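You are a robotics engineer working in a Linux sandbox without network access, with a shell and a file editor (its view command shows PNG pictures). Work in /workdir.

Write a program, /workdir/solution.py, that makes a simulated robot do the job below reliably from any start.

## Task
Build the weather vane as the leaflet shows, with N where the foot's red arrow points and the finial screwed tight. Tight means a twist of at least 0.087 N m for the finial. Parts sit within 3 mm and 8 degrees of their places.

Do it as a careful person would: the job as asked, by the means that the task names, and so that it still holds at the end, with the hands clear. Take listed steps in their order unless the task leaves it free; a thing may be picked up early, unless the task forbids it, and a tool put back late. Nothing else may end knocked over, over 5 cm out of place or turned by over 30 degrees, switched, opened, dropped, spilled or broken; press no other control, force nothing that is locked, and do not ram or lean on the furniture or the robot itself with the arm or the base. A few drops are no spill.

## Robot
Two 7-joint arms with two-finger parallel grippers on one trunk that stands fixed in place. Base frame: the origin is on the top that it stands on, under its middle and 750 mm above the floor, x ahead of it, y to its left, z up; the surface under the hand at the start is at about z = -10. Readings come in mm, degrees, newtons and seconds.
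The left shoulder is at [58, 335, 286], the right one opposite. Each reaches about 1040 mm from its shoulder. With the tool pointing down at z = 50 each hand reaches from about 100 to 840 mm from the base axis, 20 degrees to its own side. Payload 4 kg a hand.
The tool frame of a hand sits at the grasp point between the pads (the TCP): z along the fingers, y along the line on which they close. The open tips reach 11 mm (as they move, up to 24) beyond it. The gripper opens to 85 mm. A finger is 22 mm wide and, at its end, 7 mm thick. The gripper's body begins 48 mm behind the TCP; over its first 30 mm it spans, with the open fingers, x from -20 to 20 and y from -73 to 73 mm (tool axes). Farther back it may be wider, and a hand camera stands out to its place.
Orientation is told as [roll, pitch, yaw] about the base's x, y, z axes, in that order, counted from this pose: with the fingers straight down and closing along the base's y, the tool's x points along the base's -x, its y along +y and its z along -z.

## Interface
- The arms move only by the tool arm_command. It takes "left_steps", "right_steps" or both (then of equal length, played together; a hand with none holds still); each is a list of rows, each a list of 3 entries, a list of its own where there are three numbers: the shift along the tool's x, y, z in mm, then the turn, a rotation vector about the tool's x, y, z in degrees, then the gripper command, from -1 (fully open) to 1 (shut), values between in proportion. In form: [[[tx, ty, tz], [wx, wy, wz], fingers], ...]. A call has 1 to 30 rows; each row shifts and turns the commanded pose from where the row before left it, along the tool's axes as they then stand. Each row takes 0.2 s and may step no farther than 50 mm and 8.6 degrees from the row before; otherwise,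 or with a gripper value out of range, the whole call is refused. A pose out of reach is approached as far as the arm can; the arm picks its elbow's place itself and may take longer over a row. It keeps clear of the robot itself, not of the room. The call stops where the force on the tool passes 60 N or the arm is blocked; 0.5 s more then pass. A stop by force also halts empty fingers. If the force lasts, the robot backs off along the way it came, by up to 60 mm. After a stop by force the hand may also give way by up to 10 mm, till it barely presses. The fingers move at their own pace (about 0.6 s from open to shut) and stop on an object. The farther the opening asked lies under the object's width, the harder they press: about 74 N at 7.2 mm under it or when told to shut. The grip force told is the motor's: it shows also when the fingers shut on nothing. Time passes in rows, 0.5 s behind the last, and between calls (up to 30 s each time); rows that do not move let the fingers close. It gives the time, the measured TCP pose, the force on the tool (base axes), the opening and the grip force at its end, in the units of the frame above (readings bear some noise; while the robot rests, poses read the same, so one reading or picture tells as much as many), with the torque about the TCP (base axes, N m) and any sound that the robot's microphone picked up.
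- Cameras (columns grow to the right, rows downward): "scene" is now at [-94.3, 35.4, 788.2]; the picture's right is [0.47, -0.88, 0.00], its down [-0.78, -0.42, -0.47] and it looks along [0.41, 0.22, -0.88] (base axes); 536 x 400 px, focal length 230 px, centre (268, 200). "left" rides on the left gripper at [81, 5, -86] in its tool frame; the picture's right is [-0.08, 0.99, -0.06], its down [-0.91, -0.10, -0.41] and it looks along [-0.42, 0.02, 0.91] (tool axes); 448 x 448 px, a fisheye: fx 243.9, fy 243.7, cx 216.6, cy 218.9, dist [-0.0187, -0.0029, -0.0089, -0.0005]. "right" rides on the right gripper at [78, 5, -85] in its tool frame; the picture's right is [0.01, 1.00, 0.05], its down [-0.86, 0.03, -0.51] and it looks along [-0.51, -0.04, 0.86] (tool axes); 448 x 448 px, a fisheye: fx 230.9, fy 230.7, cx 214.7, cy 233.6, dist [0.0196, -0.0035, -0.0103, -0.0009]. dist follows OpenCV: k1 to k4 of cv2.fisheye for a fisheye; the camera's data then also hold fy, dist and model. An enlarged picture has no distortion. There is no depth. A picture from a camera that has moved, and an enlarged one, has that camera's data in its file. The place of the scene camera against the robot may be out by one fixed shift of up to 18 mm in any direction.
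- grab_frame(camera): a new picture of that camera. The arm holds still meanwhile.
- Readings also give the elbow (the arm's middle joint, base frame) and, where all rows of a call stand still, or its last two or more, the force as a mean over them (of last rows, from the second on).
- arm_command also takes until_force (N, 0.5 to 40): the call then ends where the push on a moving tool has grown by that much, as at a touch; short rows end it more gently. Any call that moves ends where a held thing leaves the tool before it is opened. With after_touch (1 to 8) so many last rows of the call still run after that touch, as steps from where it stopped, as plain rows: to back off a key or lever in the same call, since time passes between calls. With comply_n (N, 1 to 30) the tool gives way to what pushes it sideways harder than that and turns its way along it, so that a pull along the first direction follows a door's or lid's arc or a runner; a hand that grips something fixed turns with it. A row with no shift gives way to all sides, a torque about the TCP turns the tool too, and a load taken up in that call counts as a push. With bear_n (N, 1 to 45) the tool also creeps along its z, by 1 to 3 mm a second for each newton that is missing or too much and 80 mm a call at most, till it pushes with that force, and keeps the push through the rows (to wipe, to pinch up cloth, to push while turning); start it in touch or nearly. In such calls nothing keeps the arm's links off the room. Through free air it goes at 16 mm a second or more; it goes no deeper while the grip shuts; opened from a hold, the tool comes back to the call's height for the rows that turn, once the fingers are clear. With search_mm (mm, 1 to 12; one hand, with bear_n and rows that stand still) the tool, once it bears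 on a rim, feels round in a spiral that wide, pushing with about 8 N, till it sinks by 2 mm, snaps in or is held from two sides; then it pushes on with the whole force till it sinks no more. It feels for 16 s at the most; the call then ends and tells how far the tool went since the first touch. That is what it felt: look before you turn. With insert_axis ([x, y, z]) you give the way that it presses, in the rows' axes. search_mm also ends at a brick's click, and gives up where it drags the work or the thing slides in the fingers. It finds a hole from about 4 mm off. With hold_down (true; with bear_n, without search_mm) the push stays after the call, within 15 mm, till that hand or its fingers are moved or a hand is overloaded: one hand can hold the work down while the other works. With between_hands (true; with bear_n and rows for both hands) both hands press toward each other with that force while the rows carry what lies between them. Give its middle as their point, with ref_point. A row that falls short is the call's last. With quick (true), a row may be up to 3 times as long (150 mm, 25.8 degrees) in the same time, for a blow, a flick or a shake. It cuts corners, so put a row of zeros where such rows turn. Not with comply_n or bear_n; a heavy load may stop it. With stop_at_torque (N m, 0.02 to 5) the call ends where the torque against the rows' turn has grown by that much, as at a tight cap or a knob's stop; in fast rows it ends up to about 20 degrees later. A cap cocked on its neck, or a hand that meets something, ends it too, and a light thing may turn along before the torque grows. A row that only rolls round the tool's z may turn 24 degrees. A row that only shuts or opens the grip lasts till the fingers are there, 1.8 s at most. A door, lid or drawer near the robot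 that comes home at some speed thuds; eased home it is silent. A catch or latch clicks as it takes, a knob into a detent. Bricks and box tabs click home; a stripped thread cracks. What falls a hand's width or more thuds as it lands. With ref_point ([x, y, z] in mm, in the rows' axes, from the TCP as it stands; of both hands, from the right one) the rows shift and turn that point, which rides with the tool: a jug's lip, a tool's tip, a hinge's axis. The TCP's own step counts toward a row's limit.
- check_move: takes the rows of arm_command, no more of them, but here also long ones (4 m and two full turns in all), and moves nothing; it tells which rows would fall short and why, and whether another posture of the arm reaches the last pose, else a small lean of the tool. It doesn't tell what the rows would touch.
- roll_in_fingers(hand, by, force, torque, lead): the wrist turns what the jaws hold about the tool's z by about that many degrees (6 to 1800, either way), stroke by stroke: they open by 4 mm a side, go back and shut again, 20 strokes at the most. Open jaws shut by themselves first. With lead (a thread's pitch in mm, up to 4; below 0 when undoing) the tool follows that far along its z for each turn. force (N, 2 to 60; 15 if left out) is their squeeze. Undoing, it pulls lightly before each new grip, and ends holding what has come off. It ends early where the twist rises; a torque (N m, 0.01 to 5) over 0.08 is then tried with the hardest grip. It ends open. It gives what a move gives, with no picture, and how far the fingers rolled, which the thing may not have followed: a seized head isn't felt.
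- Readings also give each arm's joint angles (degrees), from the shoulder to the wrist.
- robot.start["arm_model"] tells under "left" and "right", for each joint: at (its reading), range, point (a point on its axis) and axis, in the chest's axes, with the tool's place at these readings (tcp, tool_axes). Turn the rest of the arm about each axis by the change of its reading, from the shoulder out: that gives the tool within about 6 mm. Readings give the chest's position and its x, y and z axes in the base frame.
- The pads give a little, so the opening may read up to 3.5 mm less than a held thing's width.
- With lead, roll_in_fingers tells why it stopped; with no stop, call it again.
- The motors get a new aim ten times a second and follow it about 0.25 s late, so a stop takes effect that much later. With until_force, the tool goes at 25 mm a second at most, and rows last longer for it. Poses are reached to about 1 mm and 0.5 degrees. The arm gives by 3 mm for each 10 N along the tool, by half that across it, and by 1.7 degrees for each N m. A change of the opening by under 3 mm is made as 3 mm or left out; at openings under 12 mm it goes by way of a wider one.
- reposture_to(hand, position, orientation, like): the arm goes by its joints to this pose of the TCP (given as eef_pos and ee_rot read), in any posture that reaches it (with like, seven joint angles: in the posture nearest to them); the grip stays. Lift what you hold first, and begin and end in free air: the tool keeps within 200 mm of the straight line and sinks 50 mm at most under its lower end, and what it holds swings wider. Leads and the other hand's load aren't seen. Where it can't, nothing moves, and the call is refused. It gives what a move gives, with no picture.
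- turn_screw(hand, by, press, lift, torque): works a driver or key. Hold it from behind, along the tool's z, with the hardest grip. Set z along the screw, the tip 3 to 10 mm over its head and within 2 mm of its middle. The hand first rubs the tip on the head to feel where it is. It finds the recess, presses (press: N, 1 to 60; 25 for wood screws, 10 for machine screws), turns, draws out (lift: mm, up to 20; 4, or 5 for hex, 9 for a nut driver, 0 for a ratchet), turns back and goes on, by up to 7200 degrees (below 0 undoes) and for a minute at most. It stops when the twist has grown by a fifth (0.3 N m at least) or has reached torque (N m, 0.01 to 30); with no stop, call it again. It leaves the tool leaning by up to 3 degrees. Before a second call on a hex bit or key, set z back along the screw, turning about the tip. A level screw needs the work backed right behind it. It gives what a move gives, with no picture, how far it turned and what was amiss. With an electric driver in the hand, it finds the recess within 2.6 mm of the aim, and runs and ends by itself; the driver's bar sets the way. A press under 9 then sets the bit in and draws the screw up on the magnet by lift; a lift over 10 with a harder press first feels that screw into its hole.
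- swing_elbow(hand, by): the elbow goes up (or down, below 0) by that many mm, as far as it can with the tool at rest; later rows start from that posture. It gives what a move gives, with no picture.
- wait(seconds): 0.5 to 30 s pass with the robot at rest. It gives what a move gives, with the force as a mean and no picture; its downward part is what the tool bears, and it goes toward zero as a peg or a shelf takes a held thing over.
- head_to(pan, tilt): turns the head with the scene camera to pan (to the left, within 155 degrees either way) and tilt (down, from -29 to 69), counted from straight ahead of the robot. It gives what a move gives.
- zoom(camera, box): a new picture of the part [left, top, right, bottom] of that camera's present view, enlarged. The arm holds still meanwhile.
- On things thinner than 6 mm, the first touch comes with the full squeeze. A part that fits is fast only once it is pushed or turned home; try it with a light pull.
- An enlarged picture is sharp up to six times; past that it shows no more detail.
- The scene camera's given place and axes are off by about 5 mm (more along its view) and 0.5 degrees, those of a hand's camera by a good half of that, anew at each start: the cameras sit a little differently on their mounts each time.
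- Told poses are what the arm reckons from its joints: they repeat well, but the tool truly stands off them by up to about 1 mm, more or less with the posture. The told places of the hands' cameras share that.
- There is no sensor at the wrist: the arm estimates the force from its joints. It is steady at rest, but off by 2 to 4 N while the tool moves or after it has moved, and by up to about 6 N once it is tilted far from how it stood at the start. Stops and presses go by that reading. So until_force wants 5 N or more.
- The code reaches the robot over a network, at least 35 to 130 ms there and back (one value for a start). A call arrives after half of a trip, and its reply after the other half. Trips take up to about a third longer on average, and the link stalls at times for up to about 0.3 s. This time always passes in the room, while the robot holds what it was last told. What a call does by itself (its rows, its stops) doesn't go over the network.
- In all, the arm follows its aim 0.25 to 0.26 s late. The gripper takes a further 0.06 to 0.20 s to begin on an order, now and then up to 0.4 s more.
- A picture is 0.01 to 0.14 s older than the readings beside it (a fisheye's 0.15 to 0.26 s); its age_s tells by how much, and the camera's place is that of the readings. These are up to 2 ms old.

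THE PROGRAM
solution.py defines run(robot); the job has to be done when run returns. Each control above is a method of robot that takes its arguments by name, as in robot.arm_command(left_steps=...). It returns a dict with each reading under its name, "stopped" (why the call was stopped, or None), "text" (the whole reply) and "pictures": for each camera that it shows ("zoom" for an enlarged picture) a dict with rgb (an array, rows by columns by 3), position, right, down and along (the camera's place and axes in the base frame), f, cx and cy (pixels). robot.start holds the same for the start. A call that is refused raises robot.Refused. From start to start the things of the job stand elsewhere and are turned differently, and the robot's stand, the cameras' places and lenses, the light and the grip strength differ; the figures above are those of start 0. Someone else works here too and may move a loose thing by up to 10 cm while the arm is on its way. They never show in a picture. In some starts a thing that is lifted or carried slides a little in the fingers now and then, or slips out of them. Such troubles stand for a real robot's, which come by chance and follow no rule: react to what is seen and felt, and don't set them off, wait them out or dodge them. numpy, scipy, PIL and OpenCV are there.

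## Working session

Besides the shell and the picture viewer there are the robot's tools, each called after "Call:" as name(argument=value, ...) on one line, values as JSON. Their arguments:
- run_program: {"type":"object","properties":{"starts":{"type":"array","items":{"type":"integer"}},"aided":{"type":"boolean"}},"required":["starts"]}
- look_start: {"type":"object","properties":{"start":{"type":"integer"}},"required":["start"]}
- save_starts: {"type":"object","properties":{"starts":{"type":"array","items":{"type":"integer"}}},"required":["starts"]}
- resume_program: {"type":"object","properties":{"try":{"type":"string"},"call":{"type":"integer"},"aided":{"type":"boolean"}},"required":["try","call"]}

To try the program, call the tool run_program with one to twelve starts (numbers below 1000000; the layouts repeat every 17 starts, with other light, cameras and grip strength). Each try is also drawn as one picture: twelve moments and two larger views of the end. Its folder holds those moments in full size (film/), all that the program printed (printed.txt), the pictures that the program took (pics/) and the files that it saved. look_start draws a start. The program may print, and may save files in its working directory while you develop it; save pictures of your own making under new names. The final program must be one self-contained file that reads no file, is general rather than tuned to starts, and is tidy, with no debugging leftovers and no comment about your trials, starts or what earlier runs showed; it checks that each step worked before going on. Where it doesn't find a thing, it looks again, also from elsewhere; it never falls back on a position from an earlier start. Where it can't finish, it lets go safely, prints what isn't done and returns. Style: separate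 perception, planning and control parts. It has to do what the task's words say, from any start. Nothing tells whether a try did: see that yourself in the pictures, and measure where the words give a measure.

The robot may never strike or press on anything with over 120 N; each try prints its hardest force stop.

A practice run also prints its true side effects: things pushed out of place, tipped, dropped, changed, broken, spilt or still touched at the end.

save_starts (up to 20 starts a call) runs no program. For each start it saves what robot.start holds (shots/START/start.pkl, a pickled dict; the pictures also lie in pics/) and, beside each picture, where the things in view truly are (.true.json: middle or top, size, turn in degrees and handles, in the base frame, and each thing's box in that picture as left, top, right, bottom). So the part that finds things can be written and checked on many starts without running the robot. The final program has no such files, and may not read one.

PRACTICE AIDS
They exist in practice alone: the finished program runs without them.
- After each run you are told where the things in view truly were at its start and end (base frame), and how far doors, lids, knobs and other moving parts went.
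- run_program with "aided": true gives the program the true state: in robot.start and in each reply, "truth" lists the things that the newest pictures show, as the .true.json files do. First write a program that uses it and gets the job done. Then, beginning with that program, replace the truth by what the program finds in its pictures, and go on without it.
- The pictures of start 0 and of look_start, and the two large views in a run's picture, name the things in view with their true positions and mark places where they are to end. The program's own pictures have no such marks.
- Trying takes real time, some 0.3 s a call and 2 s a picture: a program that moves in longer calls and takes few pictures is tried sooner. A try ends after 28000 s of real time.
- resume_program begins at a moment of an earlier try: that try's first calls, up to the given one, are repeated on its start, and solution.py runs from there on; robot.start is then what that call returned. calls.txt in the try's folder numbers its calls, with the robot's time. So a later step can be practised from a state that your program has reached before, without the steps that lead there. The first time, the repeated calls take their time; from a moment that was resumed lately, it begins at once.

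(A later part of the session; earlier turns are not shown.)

Call:
run_program(starts=[212,213,214,215,216,170000,340001,510002,680003,850004,17005,34007])

```text
start 212: the program ran to its end; ended at 1327 s after 543 calls; force stops 0; side effects: none; picture: runs/039_start212/film.png
truly, at the start (base frame, mm): rain cone middle [20.0, 672.0, 2.0], turned -152.0 degrees; short sleeve middle [267.0, 641.0, 3.0], turned -19.0 degrees; compass cross middle [375.0, 463.0, 5.0], turned -14.0 degrees; copper ball middle [370.0, 733.0, 7.0], turned -163.0 degrees; long sleeve middle [213.0, 619.0, 12.0], turned -132.0 degrees; bearing ring middle [233.0, 526.0, -4.0], turned 2.0 degrees; fish vane middle [265.0, -207.0, 15.0], turned 117.0 degrees; north letter middle [97.0, 248.0, 21.0], turned 111.0 degrees; east letter middle [85.0, -14.0, 21.0], turned 34.0 degrees; south letter middle [419.0, 41.0, 21.0], turned -88.0 degrees; west letter middle [42.0, 165.0, 21.0], turned 40.0 degrees; finial middle [333.0, 101.0, 2.0], turned 131.0 degrees; leaflet middle [603.0, 205.0, 132.0], turned -94.0 degrees
truly, at the end (base frame, mm): rain cone middle [266.0, 266.0, 10.0], turned 118.0 degrees; short sleeve middle [267.0, 267.0, 32.0], turned -69.0 degrees; compass cross middle [266.0, 266.0, 58.0], turned -90.0 degrees; copper ball middle [266.0, 267.0, 87.0], turned 142.0 degrees; long sleeve middle [267.0, 266.0, 124.0], turned 139.0 degrees; bearing ring middle [267.0, 266.0, 151.0], turned 2.0 degrees; fish vane middle [267.0, 267.0, 180.0], turned -90.0 degrees; north letter middle [356.0, 267.0, 84.0], turned 0.0 degrees; east letter middle [267.0, 176.0, 84.0], turned -90.0 degrees; south letter middle [176.0, 266.0, 84.0], turned 0.0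 degrees; west letter middle [266.0, 357.0, 84.0], turned 90.0 degrees; finial middle [266.0, 266.0, 209.0], turned 17.0 degrees
Setback with the fish vane: the part has left the hand.
The fish vane is no longer in the right hand.
Setback with the finial: the finial has moved.
The weather vane is built and its finial is tight.

start 213: the program ran to its end; ended at 1508 s after 581 calls; force stops 0; side effects: none; picture: runs/039_start213/film.png
truly, at the start (base frame, mm): rain cone middle [410.0, 513.0, 3.0], turned -172.0 degrees; short sleeve middle [-9.0, 240.0, 4.0], turned 147.0 degrees; compass cross middle [336.0, 218.0, 6.0], turned -19.0 degrees; copper ball middle [220.0, 605.0, 8.0], turned -46.0 degrees; long sleeve middle [106.0, 448.0, 13.0], turned -150.0 degrees; bearing ring middle [487.0, 357.0, -2.0], turned 161.0 degrees; fish vane middle [160.0, -16.0, 16.0], turned -142.0 degrees; north letter middle [-153.0, 90.0, 21.0], turned 7.0 degrees; east letter middle [20.0, -168.0, 21.0], turned 2.0 degrees; south letter middle [128.0, -141.0, 21.0], turned 113.0 degrees; west letter middle [310.0, 32.0, 21.0], turned 148.0 degrees; finial middle [-117.0, -161.0, 4.0], turned -111.0 degrees; leaflet middle [531.0, -4.0, 122.0], turned -112.0 degrees
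truly, at the end (base frame, mm): rain cone middle [195.0, 135.0, 11.0], turned -96.0 degrees; compass cross middle [195.0, 136.0, 55.0], turned -31.0 degrees; copper ball middle [194.0, 136.0, 83.0], turned -152.0 degrees; long sleeve middle [195.0, 135.0, 117.0], turned -145.0 degrees; bearing ring middle [195.0, 135.0, 141.0], turned 177.0 degrees; fish vane middle [196.0, 137.0, 169.0], turned -121.0 degrees; north letter middle [266.0, 93.0, 80.0], turned -31.0 degrees; east letter middle [152.0, 65.0, 80.0], turned -121.0 degrees; south letter middle [123.0, 179.0, 80.0], turned -32.0 degrees; west letter middle [237.0, 208.0, 80.0], turned -121.0 degrees; finial middle [195.0, 136.0, 195.0], turned 142.0 degrees
Setback with the S: the left arm has been stopped on its way.
The S is no longer in the left hand.
The weather vane is built and its finial is tight.

start 214: the program ran to its end; ended at 1343 s after 535 calls; force stops 0; side effects: none; picture: runs/039_start214/film.png
truly, at the start (base frame, mm): rain cone middle [449.0, -148.0, 2.0], turned -98.0 degrees; short sleeve middle [144.0, 302.0, 3.0], turned 154.0 degrees; compass cross middle [251.0, 10.0, 5.0], turned 6.0 degrees; copper ball middle [17.0, 145.0, 7.0], turned 62.0 degrees; long sleeve middle [-33.0, 185.0, 12.0], turned -147.0 degrees; bearing ring middle [-122.0, 64.0, -3.0], turned -122.0 degrees; fish vane middle [622.0, -450.0, 15.0], turned -79.0 degrees; north letter middle [404.0, -250.0, 20.0], turned -172.0 degrees; east letter middle [205.0, -269.0, 20.0], turned -114.0 degrees; south letter middle [520.0, -507.0, 20.0], turned -88.0 degrees; west letter middle [461.0, -364.0, 20.0], turned 11.0 degrees; finial middle [460.0, -649.0, 3.0], turned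 -71.0 degrees; leaflet middle [571.0, 22.0, 128.0], turned -49.0 degrees
truly, at the end (base frame, mm): rain cone middle [313.0, -201.0, 10.0], turned -111.0 degrees; short sleeve middle [313.0, -200.0, 31.0], turned -39.0 degrees; compass cross middle [313.0, -200.0, 54.0], turned 33.0 degrees; copper ball middle [313.0, -200.0, 82.0], turned 19.0 degrees; long sleeve middle [313.0, -201.0, 116.0], turned -174.0 degrees; bearing ring middle [313.0, -200.0, 140.0], turned 106.0 degrees; fish vane middle [313.0, -199.0, 168.0], turned -57.0 degrees; north letter middle [384.0, -155.0, 79.0], turned 33.0 degrees; east letter middle [358.0, -271.0, 79.0], turned -57.0 degrees; south letter middle [242.0, -245.0, 79.0], turned 32.0 degrees; west letter middle [268.0, -130.0, 79.0], turned 123.0 degrees; finial middle [313.0, -200.0, 195.0], turned -64.0 degrees
Setback with the copper ball: the copper ball is not where it was.
The weather vane is built and its finial is tight.

start 215: the program ran to its end; ended at 1346 s after 550 calls; force stops 0; side effects: none; picture: runs/039_start215/film.png
truly, at the start (base frame, mm): rain cone middle [208.0, 502.0, 9.0], turned 131.0 degrees; short sleeve middle [158.0, 178.0, 10.0], turned -58.0 degrees; compass cross middle [404.0, 202.0, 12.0], turned 101.0 degrees; copper ball middle [232.0, 222.0, 14.0], turned -174.0 degrees; long sleeve middle [137.0, 38.0, 19.0], turned -88.0 degrees; bearing ring middle [269.0, 362.0, 3.0], turned 114.0 degrees; fish vane middle [377.0, -198.0, 22.0], turned -161.0 degrees; north letter middle [303.0, 79.0, 28.0], turned 176.0 degrees; east letter middle [147.0, -163.0, 28.0], turned -27.0 degrees; south letter middle [382.0, -322.0, 28.0], turned -136.0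 degrees; west letter middle [410.0, -37.0, 28.0], turned 75.0 degrees; finial middle [166.0, -446.0, 9.0], turned -46.0 degrees; leaflet middle [657.0, -17.0, 136.0], turned -89.0 degrees
truly, at the end (base frame, mm): rain cone middle [294.0, -38.0, 17.0], turned 9.0 degrees; short sleeve middle [295.0, -38.0, 39.0], turned -31.0 degrees; compass cross middle [294.0, -38.0, 65.0], turned 177.0 degrees; copper ball middle [294.0, -37.0, 95.0], turned -177.0 degrees; long sleeve middle [295.0, -38.0, 132.0], turned -122.0 degrees; bearing ring middle [294.0, -38.0, 158.0], turned 142.0 degrees; fish vane middle [294.0, -37.0, 188.0], turned -93.0 degrees; north letter middle [384.0, -42.0, 91.0], turned -3.0 degrees; east letter middle [290.0, -128.0, 91.0], turned -93.0 degrees; south letter middle [204.0, -33.0, 91.0], turned -3.0 degrees; west letter middle [299.0, 53.0, 91.0], turned -93.0 degrees; finial middle [294.0, -38.0, 216.0], turned 73.0 degrees
The weather vane is built and its finial is tight.

start 216: the program ran to its end; ended at 1408 s after 574 calls; force stops 0; side effects: none; picture: runs/039_start216/film.png
truly, at the start (base frame, mm): rain cone middle [225.0, 427.0, 1.0], turned 46.0 degrees; short sleeve middle [355.0, 402.0, 2.0], turned 170.0 degrees; compass cross middle [356.0, 220.0, 4.0], turned -107.0 degrees; copper ball middle [496.0, 418.0, 6.0], turned 165.0 degrees; long sleeve middle [125.0, 230.0, 11.0], turned 92.0 degrees; bearing ring middle [283.0, 424.0, -4.0], turned 20.0 degrees; fish vane middle [174.0, -202.0, 15.0], turned 7.0 degrees; north letter middle [108.0, -79.0, 20.0], turned -69.0 degrees; east letter middle [226.0, -309.0, 20.0], turned -9.0 degrees; south letter middle [374.0, -157.0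, 20.0], turned 52.0 degrees; west letter middle [239.0, -440.0, 20.0], turned 17.0 degrees; finial middle [-14.0, -377.0, 1.0], turned 5.0 degrees; leaflet middle [524.0, -196.0, 114.0], turned -98.0 degrees
truly, at the end (base frame, mm): rain cone middle [278.0, -22.0, 9.0], turned -12.0 degrees; short sleeve middle [278.0, -22.0, 31.0], turned 172.0 degrees; compass cross middle [278.0, -22.0, 57.0], turned -102.0 degrees; copper ball middle [279.0, -22.0, 87.0], turned 138.0 degrees; long sleeve middle [278.0, -22.0, 124.0], turned 110.0 degrees; bearing ring middle [279.0, -23.0, 150.0], turned 52.0 degrees; fish vane middle [278.0, -21.0, 180.0], turned -102.0 degrees; north letter middle [366.0, -41.0, 83.0], turned -12.0 degrees; east letter middle [260.0, -110.0, 83.0], turned -102.0 degrees; south letter middle [190.0, -3.0, 83.0], turned -12.0 degrees; west letter middle [297.0, 66.0, 83.0], turned 78.0 degrees; finial middle [278.0, -22.0, 208.0], turned 87.0 degrees
Setback with the finial: the finial has moved.
The weather vane is built and its finial is tight.

start 170000: the program ran to its end; ended at 1155 s after 476 calls; force stops 0; side effects: none; picture: runs/039_start170000/film.png
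truly, at the start (base frame, mm): rain cone middle [311.0, 738.0, 1.0], turned -103.0 degrees; short sleeve middle [475.0, 684.0, 2.0], turned 147.0 degrees; compass cross middle [285.0, 452.0, 4.0], turned -41.0 degrees; copper ball middle [314.0, 150.0, 6.0], turned -40.0 degrees; long sleeve middle [469.0, 471.0, 11.0], turned -106.0 degrees; bearing ring middle [291.0, 671.0, -5.0], turned 109.0 degrees; fish vane middle [287.0, 13.0, 14.0], turned -39.0 degrees; north letter middle [455.0, 158.0, 20.0], turned 102.0 degrees; east letter middle [461.0, 308.0, 20.0], turned 112.0 degrees; south letter middle [255.0, -66.0, 20.0], turned -80.0 degrees; west letter middle [90.0, 68.0, 20.0], turned 168.0 degrees; finial middle [127.0, -36.0, 1.0], turned 124.0 degrees
truly, at the end (base frame, mm): rain cone middle [305.0, 283.0, 9.0], turned -158.0 degrees; short sleeve middle [305.0, 281.0, 31.0], turned 76.0 degrees; compass cross middle [305.0, 282.0, 56.0], turned -100.0 degrees; copper ball middle [305.0, 282.0, 85.0], turned -80.0 degrees; bearing ring middle [305.0, 282.0, 148.0], turned 114.0 degrees; fish vane middle [305.0, 283.0, 177.0], turned -100.0 degrees; north letter middle [393.0, 266.0, 82.0], turned -10.0 degrees; east letter middle [289.0, 194.0, 82.0], turned -100.0 degrees; south letter middle [218.0, 298.0, 82.0], turned -10.0 degrees; west letter middle [322.0, 369.0, 82.0], turned -100.0 degrees; finial middle [305.0, 282.0, 205.0], turned -85.0 degrees
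The weather vane is built and its finial is tight.

start 340001: the program ran to its end; ended at 1305 s after 540 calls; force stops 0; side effects: none; picture: runs/039_start340001/film.png
truly, at the start (base frame, mm): rain cone middle [234.0, 320.0, 6.0], turned 47.0 degrees; short sleeve middle [495.0, 223.0, 7.0], turned -38.0 degrees; compass cross middle [576.0, 352.0, 9.0], turned -114.0 degrees; copper ball middle [670.0, 672.0, 11.0], turned 164.0 degrees; long sleeve middle [450.0, 135.0, 16.0], turned -127.0 degrees; bearing ring middle [543.0, 611.0, 0.0], turned 10.0 degrees; fish vane middle [325.0, 85.0, 19.0], turned 158.0 degrees; north letter middle [225.0, 186.0, 25.0], turned 74.0 degrees; east letter middle [331.0, 358.0, 25.0], turned 50.0 degrees; south letter middle [145.0, 281.0, 25.0], turned -146.0 degrees; west letter middle [84.0, -178.0, 25.0], turned -148.0 degrees; finial middle [100.0, 183.0, 6.0], turned -175.0 degrees; leaflet middle [597.0, -18.0, 128.0], turned -139.0 degrees
truly, at the end (base frame, mm): rain cone middle [378.0, 229.0, 14.0], turned 30.0 degrees; short sleeve middle [378.0, 230.0, 36.0], turned -43.0 degrees; compass cross middle [378.0, 230.0, 62.0], turned -47.0 degrees; copper ball middle [378.0, 230.0, 91.0], turned 73.0 degrees; long sleeve middle [377.0, 229.0, 129.0], turned -99.0 degrees; bearing ring middle [378.0, 230.0, 155.0], turned 8.0 degrees; fish vane middle [378.0, 230.0, 185.0], turned -137.0 degrees; north letter middle [440.0, 165.0, 88.0], turned -47.0 degrees; east letter middle [313.0, 168.0, 88.0], turned -137.0 degrees; south letter middle [316.0, 296.0, 88.0], turned -47.0 degrees; west letter middle [443.0, 292.0, 88.0], turned -137.0 degrees; finial middle [377.0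, 230.0, 213.0], turned 23.0 degrees
The weather vane is built and its finial is tight.

start 510002: the program ran to its end; ended at 1298 s after 529 calls; force stops 0; side effects: none; picture: runs/039_start510002/film.png
truly, at the start (base frame, mm): rain cone middle [299.0, 134.0, 1.0], turned -160.0 degrees; short sleeve middle [393.0, 770.0, 2.0], turned 44.0 degrees; compass cross middle [284.0, 533.0, 4.0], turned -51.0 degrees; copper ball middle [386.0, 296.0, 6.0], turned 13.0 degrees; long sleeve middle [82.0, 561.0, 11.0], turned -131.0 degrees; bearing ring middle [364.0, 822.0, -4.0], turned 161.0 degrees; fish vane middle [52.0, -120.0, 14.0], turned -26.0 degrees; north letter middle [104.0, 193.0, 19.0], turned -67.0 degrees; east letter middle [160.0, -99.0, 19.0], turned -34.0 degrees; south letter middle [298.0, 212.0, 19.0], turned -131.0 degrees; west letter middle [221.0, 831.0, 19.0], turned -52.0 degrees; finial middle [266.0, -19.0, 2.0], turned 159.0 degrees; leaflet middle [593.0, 306.0, 116.0], turned -106.0 degrees
truly, at the end (base frame, mm): rain cone middle [232.0, 289.0, 9.0], turned -117.0 degrees; compass cross middle [232.0, 290.0, 53.0], turned -92.0 degrees; copper ball middle [233.0, 290.0, 81.0], turned -19.0 degrees; bearing ring middle [233.0, 289.0, 140.0], turned 130.0 degrees; fish vane middle [233.0, 290.0, 167.0], turned -92.0 degrees; north letter middle [316.0, 288.0, 78.0], turned -2.0 degrees; east letter middle [230.0, 207.0, 78.0], turned -92.0 degrees; south letter middle [148.0, 292.0, 78.0], turned -1.0 degrees; west letter middle [235.0, 374.0, 78.0], turned 89.0 degrees; finial middle [233.0, 290.0, 193.0], turned 34.0 degrees
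The weather vane is built and its finial is tight.

start 680003: the program ran to its end; ended at 1358 s after 531 calls; force stops 0; side effects: none; picture: runs/039_start680003/film.png
truly, at the start (base frame, mm): rain cone middle [743.0, 482.0, 4.0], turned -105.0 degrees; short sleeve middle [241.0, 139.0, 5.0], turned -160.0 degrees; compass cross middle [396.0, 430.0, 7.0], turned -15.0 degrees; copper ball middle [336.0, 688.0, 9.0], turned -167.0 degrees; long sleeve middle [-30.0, 75.0, 14.0], turned -99.0 degrees; bearing ring middle [295.0, 618.0, -1.0], turned -75.0 degrees; fish vane middle [151.0, 79.0, 17.0], turned -69.0 degrees; north letter middle [586.0, 607.0, 22.0], turned 151.0 degrees; east letter middle [52.0, -115.0, 22.0], turned -169.0 degrees; south letter middle [206.0, -103.0, 22.0], turned 123.0 degrees; west letter middle [347.0, 168.0, 22.0], turned -150.0 degrees; finial middle [66.0, 245.0, 4.0], turned 145.0 degrees; leaflet middle [624.0, 135.0, 130.0], turned -138.0 degrees
truly, at the end (base frame, mm): rain cone middle [324.0, 266.0, 11.0], turned -180.0 degrees; short sleeve middle [323.0, 265.0, 32.0], turned 155.0 degrees; compass cross middle [324.0, 266.0, 56.0], turned -45.0 degrees; copper ball middle [323.0, 266.0, 84.0], turned 149.0 degrees; bearing ring middle [323.0, 266.0, 144.0], turned -59.0 degrees; fish vane middle [324.0, 267.0, 172.0], turned -134.0 degrees; north letter middle [384.0, 206.0, 82.0], turned -45.0 degrees; east letter middle [263.0, 206.0, 82.0], turned -135.0 degrees; south letter middle [263.0, 326.0, 82.0], turned -45.0 degrees; west letter middle [383.0, 326.0, 82.0], turned -135.0 degrees; finial middle [323.0, 266.0, 200.0], turned -92.0 degrees
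Setback with the finial: the finial has moved.
The weather vane is built and its finial is tight.

start 850004: the program ran to its end; ended at 1138 s after 461 calls; force stops 0; side effects: none; picture: runs/039_start850004/film.png
truly, at the start (base frame, mm): rain cone middle [140.0, -184.0, 5.0], turned -114.0 degrees; short sleeve middle [222.0, -36.0, 6.0], turned 76.0 degrees; compass cross middle [520.0, 261.0, 8.0], turned 132.0 degrees; copper ball middle [242.0, 379.0, 10.0], turned -131.0 degrees; long sleeve middle [471.0, -106.0, 16.0], turned 4.0 degrees; bearing ring middle [41.0, 234.0, 0.0], turned -5.0 degrees; fish vane middle [420.0, -352.0, 19.0], turned 135.0 degrees; north letter middle [341.0, -471.0, 24.0], turned -3.0 degrees; east letter middle [380.0, -524.0, 24.0], turned -49.0 degrees; south letter middle [241.0, -258.0, 24.0], turned 115.0 degrees; west letter middle [280.0, -382.0, 24.0], turned 94.0 degrees; finial middle [305.0, -563.0, 6.0], turned 92.0 degrees
truly, at the end (base frame, mm): rain cone middle [326.0, -152.0, 13.0], turned -93.0 degrees; short sleeve middle [327.0, -153.0, 36.0], turned 111.0 degrees; compass cross middle [326.0, -153.0, 61.0], turned 96.0 degrees; copper ball middle [327.0, -153.0, 91.0], turned -94.0 degrees; long sleeve middle [326.0, -154.0, 128.0], turned 9.0 degrees; bearing ring middle [326.0, -154.0, 155.0], turned 1.0 degrees; fish vane middle [326.0, -153.0, 185.0], turned -84.0 degrees; north letter middle [416.0, -143.0, 88.0], turned 6.0 degrees; east letter middle [336.0, -243.0, 88.0], turned -84.0 degrees; south letter middle [235.0, -162.0, 88.0], turned 6.0 degrees; west letter middle [316.0, -63.0, 88.0], turned 96.0 degrees; finial middle [326.0, -153.0, 213.0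], turned 102.0 degrees
The weather vane is built and its finial is tight.

start 17005: the program ran to its end; ended at 1280 s after 561 calls; force stops 0; side effects: none; picture: runs/039_start17005/film.png
truly, at the start (base frame, mm): rain cone middle [421.0, -93.0, 1.0], turned 51.0 degrees; short sleeve middle [216.0, 366.0, 2.0], turned -63.0 degrees; compass cross middle [285.0, 94.0, 4.0], turned 28.0 degrees; copper ball middle [91.0, -40.0, 6.0], turned 134.0 degrees; long sleeve middle [312.0, 284.0, 12.0], turned -77.0 degrees; bearing ring middle [92.0, 242.0, -4.0], turned -60.0 degrees; fish vane middle [501.0, -460.0, 15.0], turned 33.0 degrees; north letter middle [187.0, -358.0, 20.0], turned 144.0 degrees; east letter middle [282.0, -352.0, 20.0], turned -130.0 degrees; south letter middle [362.0, -630.0, 20.0], turned 9.0 degrees; west letter middle [422.0, -258.0, 20.0], turned 133.0 degrees; finial middle [224.0, -465.0, 2.0], turned -135.0 degrees
truly, at the end (base frame, mm): rain cone middle [306.0, -167.0, 10.0], turned 35.0 degrees; short sleeve middle [305.0, -167.0, 32.0], turned 116.0 degrees; compass cross middle [306.0, -168.0, 58.0], turned -166.0 degrees; copper ball middle [306.0, -168.0, 88.0], turned 177.0 degrees; long sleeve middle [306.0, -168.0, 125.0], turned -93.0 degrees; bearing ring middle [306.0, -168.0, 152.0], turned -47.0 degrees; fish vane middle [305.0, -166.0, 182.0], turned -76.0 degrees; north letter middle [394.0, -146.0, 84.0], turned 14.0 degrees; east letter middle [327.0, -256.0, 84.0], turned -76.0 degrees; south letter middle [217.0, -189.0, 84.0], turned 14.0 degrees; west letter middle [284.0, -79.0, 84.0], turned 103.0 degrees; finial middle [306.0, -168.0, 210.0], turned -145.0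 degrees
Setback with the finial: the finial is not where it was.
The weather vane is built and its finial is tight.

start 34007: the program ran to its end; ended at 1498 s after 647 calls; force stops 0; side effects: none; picture: runs/039_start34007/film.png
truly, at the start (base frame, mm): rain cone middle [326.0, 318.0, 5.0], turned 27.0 degrees; short sleeve middle [-17.0, 646.0, 6.0], turned 17.0 degrees; compass cross middle [240.0, 491.0, 8.0], turned 170.0 degrees; copper ball middle [23.0, 466.0, 10.0], turned 62.0 degrees; long sleeve middle [202.0, 367.0, 15.0], turned 114.0 degrees; bearing ring middle [187.0, 709.0, -1.0], turned 6.0 degrees; fish vane middle [430.0, 9.0, 18.0], turned 170.0 degrees; north letter middle [248.0, 45.0, 23.0], turned -161.0 degrees; east letter middle [65.0, -139.0, 23.0], turned 152.0 degrees; south letter middle [277.0, -279.0, 23.0], turned -122.0 degrees; west letter middle [292.0, 170.0, 23.0], turned 53.0 degrees; finial middle [222.0, 178.0, 5.0], turned 174.0 degrees; leaflet middle [545.0, 284.0, 132.0], turned -94.0 degrees
truly, at the end (base frame, mm): rain cone middle [204.0, 286.0, 13.0], turned 75.0 degrees; compass cross middle [203.0, 286.0, 59.0], turned -177.0 degrees; copper ball middle [203.0, 286.0, 88.0], turned 5.0 degrees; long sleeve middle [203.0, 287.0, 124.0], turned -138.0 degrees; bearing ring middle [204.0, 287.0, 149.0], turned 9.0 degrees; fish vane middle [203.0, 287.0, 178.0], turned -88.0 degrees; north letter middle [291.0, 291.0, 85.0], turned 3.0 degrees; east letter middle [207.0, 199.0, 85.0], turned -88.0 degrees; south letter middle [116.0, 283.0, 85.0], turned 3.0 degrees; west letter middle [199.0, 374.0, 85.0], turned 93.0 degrees; finial middle [203.0, 286.0, 206.0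], turned -158.0 degrees
Setback with the finial: the finial is not where it was.
The weather vane is built and its finial is tight.
```

```bash
cd /workdir; pkill -f dev/synth_run.py; grep -v " ok " /tmp/s[ab].txt | cut -c1-200; cat /tmp/s[ab].txt | wc -l; cmp solution.py runs/039_start212/solution.py && echo "same as tested"; grep -nE "DBG|_say|truth|open\(|pickle|TODO" solution.py; grep -n "^import\|^from" solution.py; grep -n "print(" solution.py; tail -22 solution.py; grep -ci "tight" runs/039_*/printed.txt | tr '\n' ' '; ls runs/039_start213/pics | tail -2
```

```text
/tmp/sa.txt:9 FAIL S take 0 at [ 266. -185.   23.] gaps [188. 257. 416. 355. 119. 252. 493.   3.] 
/tmp/sa.txt:37 FAIL S take 0 at [276. 215.  24.] gaps [179. 283.  24. 195.  62. 244. 102.  63.] 
80
same as tested
6:import itertools
7:from collections import namedtuple
8:from contextlib import contextmanager, suppress
9:from copy import copy
10:from functools import lru_cache, partial
12:import cv2
13:import numpy as np
14:from scipy.spatial import ConvexHull
15:from scipy.spatial.transform import Rotation
1849:                print(f"Setback with the {name}: {setback}.")
1863:                print(f"The {hand.load} is no longer in the {hand.side} hand.")
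2053:        print("The weather vane is built and its finial is tight.")
2055:        print(f"Not mounted: {', '.join(name for name in STEPS if name not in scene.mounted)} ({setback}).")
                self.put_aside(hand)
        for hand in self.hands:
            with suppress(Setback):
                self.lookout.park(hand)


def run(robot):
    link, scene = Link(robot), Scene()
    hands = [Hand(link, "left"), Hand(link, "right")]
    hands[0].other, hands[1].other = hands[::-1]
    lookout = Lookout(link, hands, scene)
    fitter = Fitter(lookout)
    try:
        lookout.get_bearings()
        lookout.search(STEPS, looks=10)
        for name in STEPS:
            fitter.do_step(name)
        print("The weather vane is built and its finial is tight.")
    except Setback as setback:
        print(f"Not mounted: {', '.join(name for name in STEPS if name not in scene.mounted)} ({setback}).")
    finally:
        fitter.let_go()
runs/039_start170000/printed.txt:1 runs/039_start17005/printed.txt:1 runs/039_start212/printed.txt:1 runs/039_start213/printed.txt:1 runs/039_start214/printed.txt:1 runs/039_start215/printed.txt:1 runs/039_start216/printed.txt:1 runs/039_start340001/printed.txt:1 runs/039_start34007/printed.txt:1 runs/039_start510002/printed.txt:1 runs/039_start680003/printed.txt:1 runs/039_start850004/printed.txt:1 638_zoom.json
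638_zoom.png
```

View /workdir/runs/039_start212/film.png

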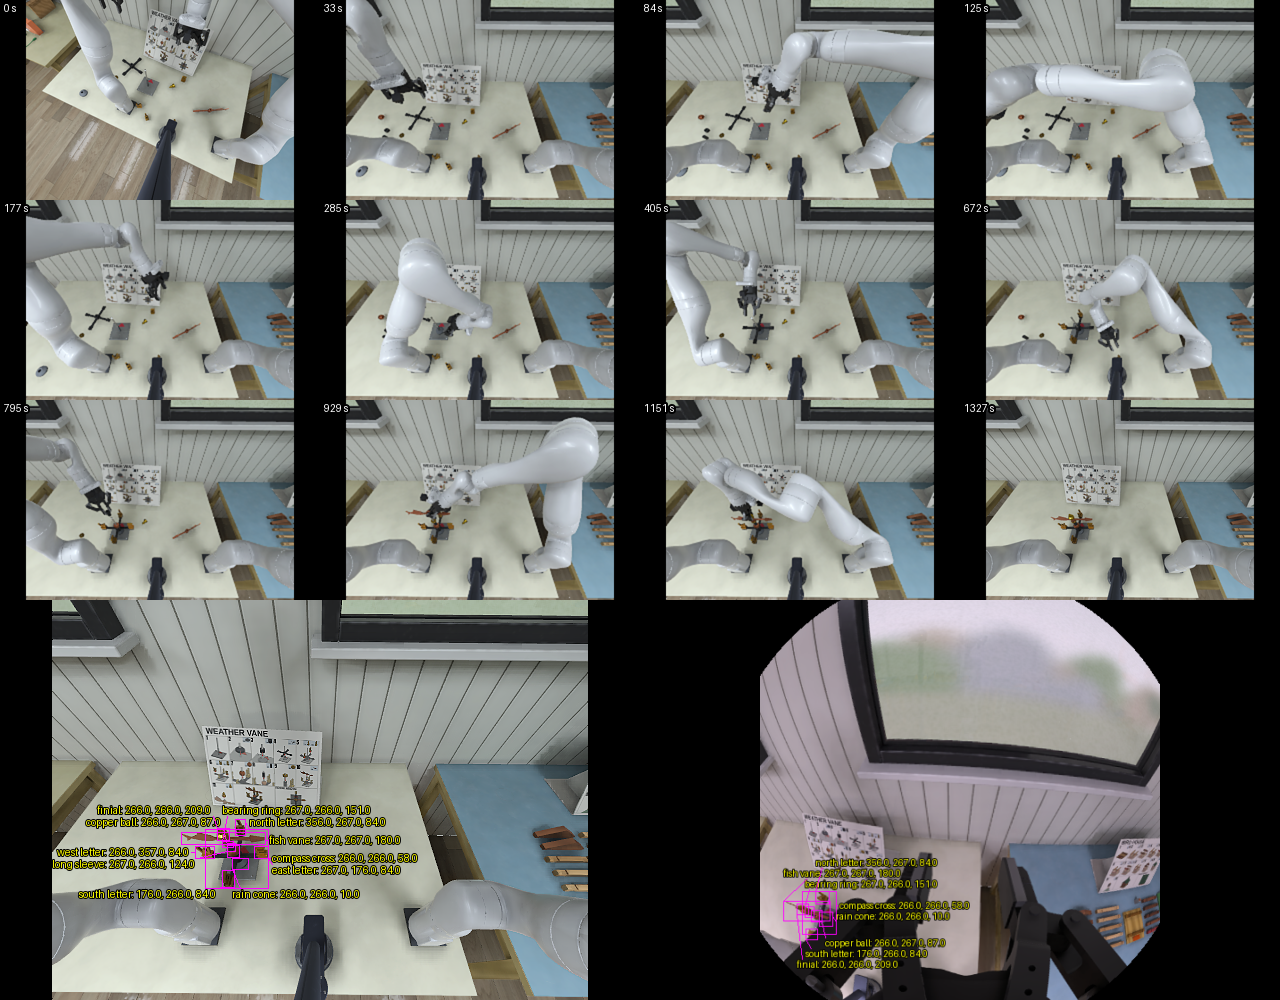

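View /workdir/runs/039_start213/film.png

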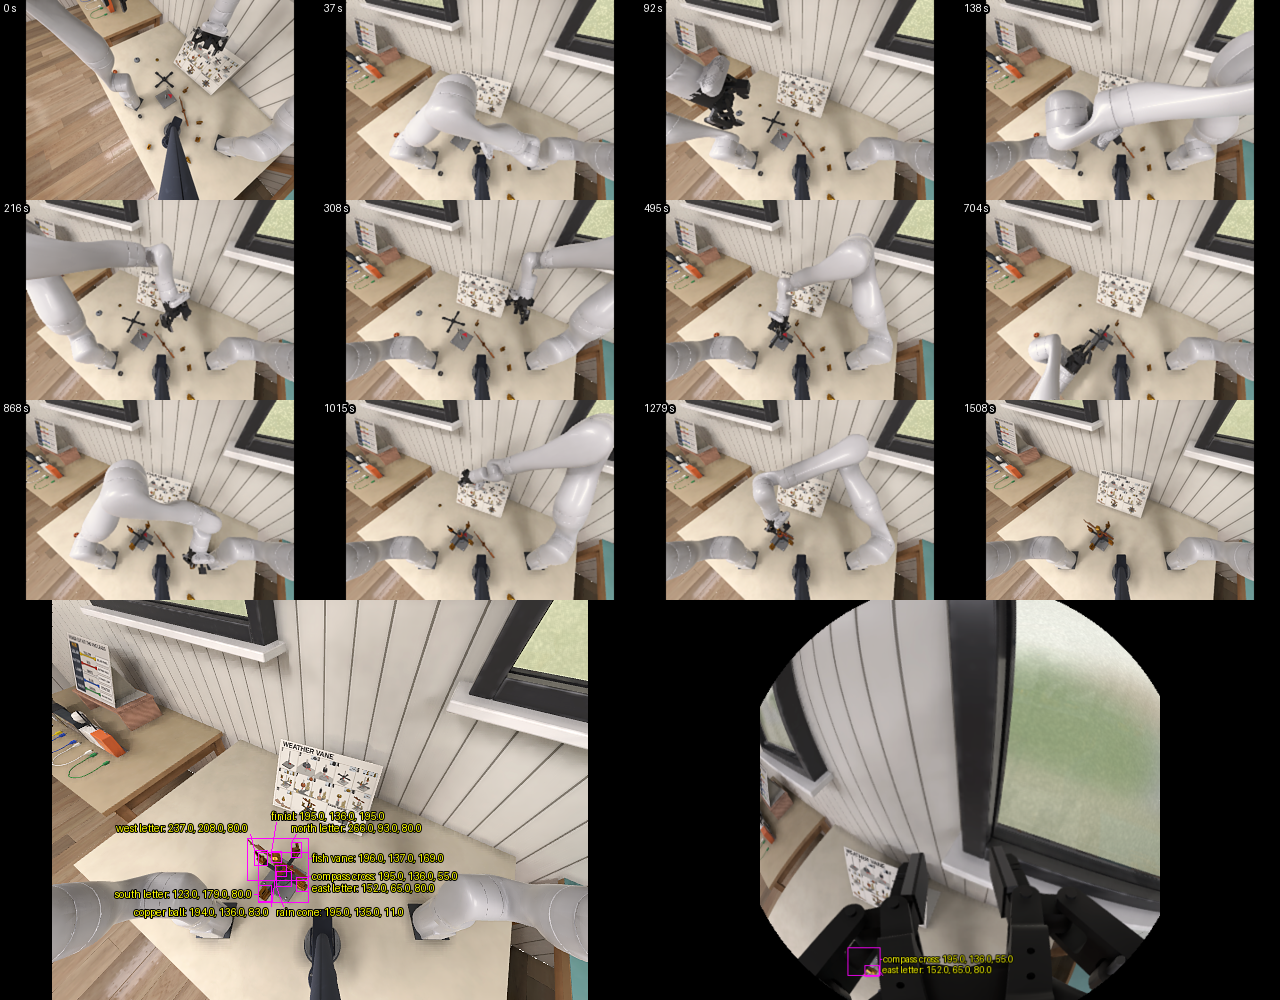

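```bash
cd /workdir; python3 /tmp/s9.py 37 | head -3; cmp solution.py runs/039_start212/solution.py && echo "same as tested"
```

```text
foot [208.05 313.94  -5.02] -87.40429965771465 leaflet [-43.07 269.16] goal [120.35 309.97  56.94]
left tilt:672 table:628 vane:405 fix:405 loose:403 col:2 arm:2 plate:2 reach:0 stances:0 inf
right tilt:672 table:628 vane:405 fix:405 loose:403 col:2 arm:0 plate:0 reach:0 stances:0 inf
same as tested
```

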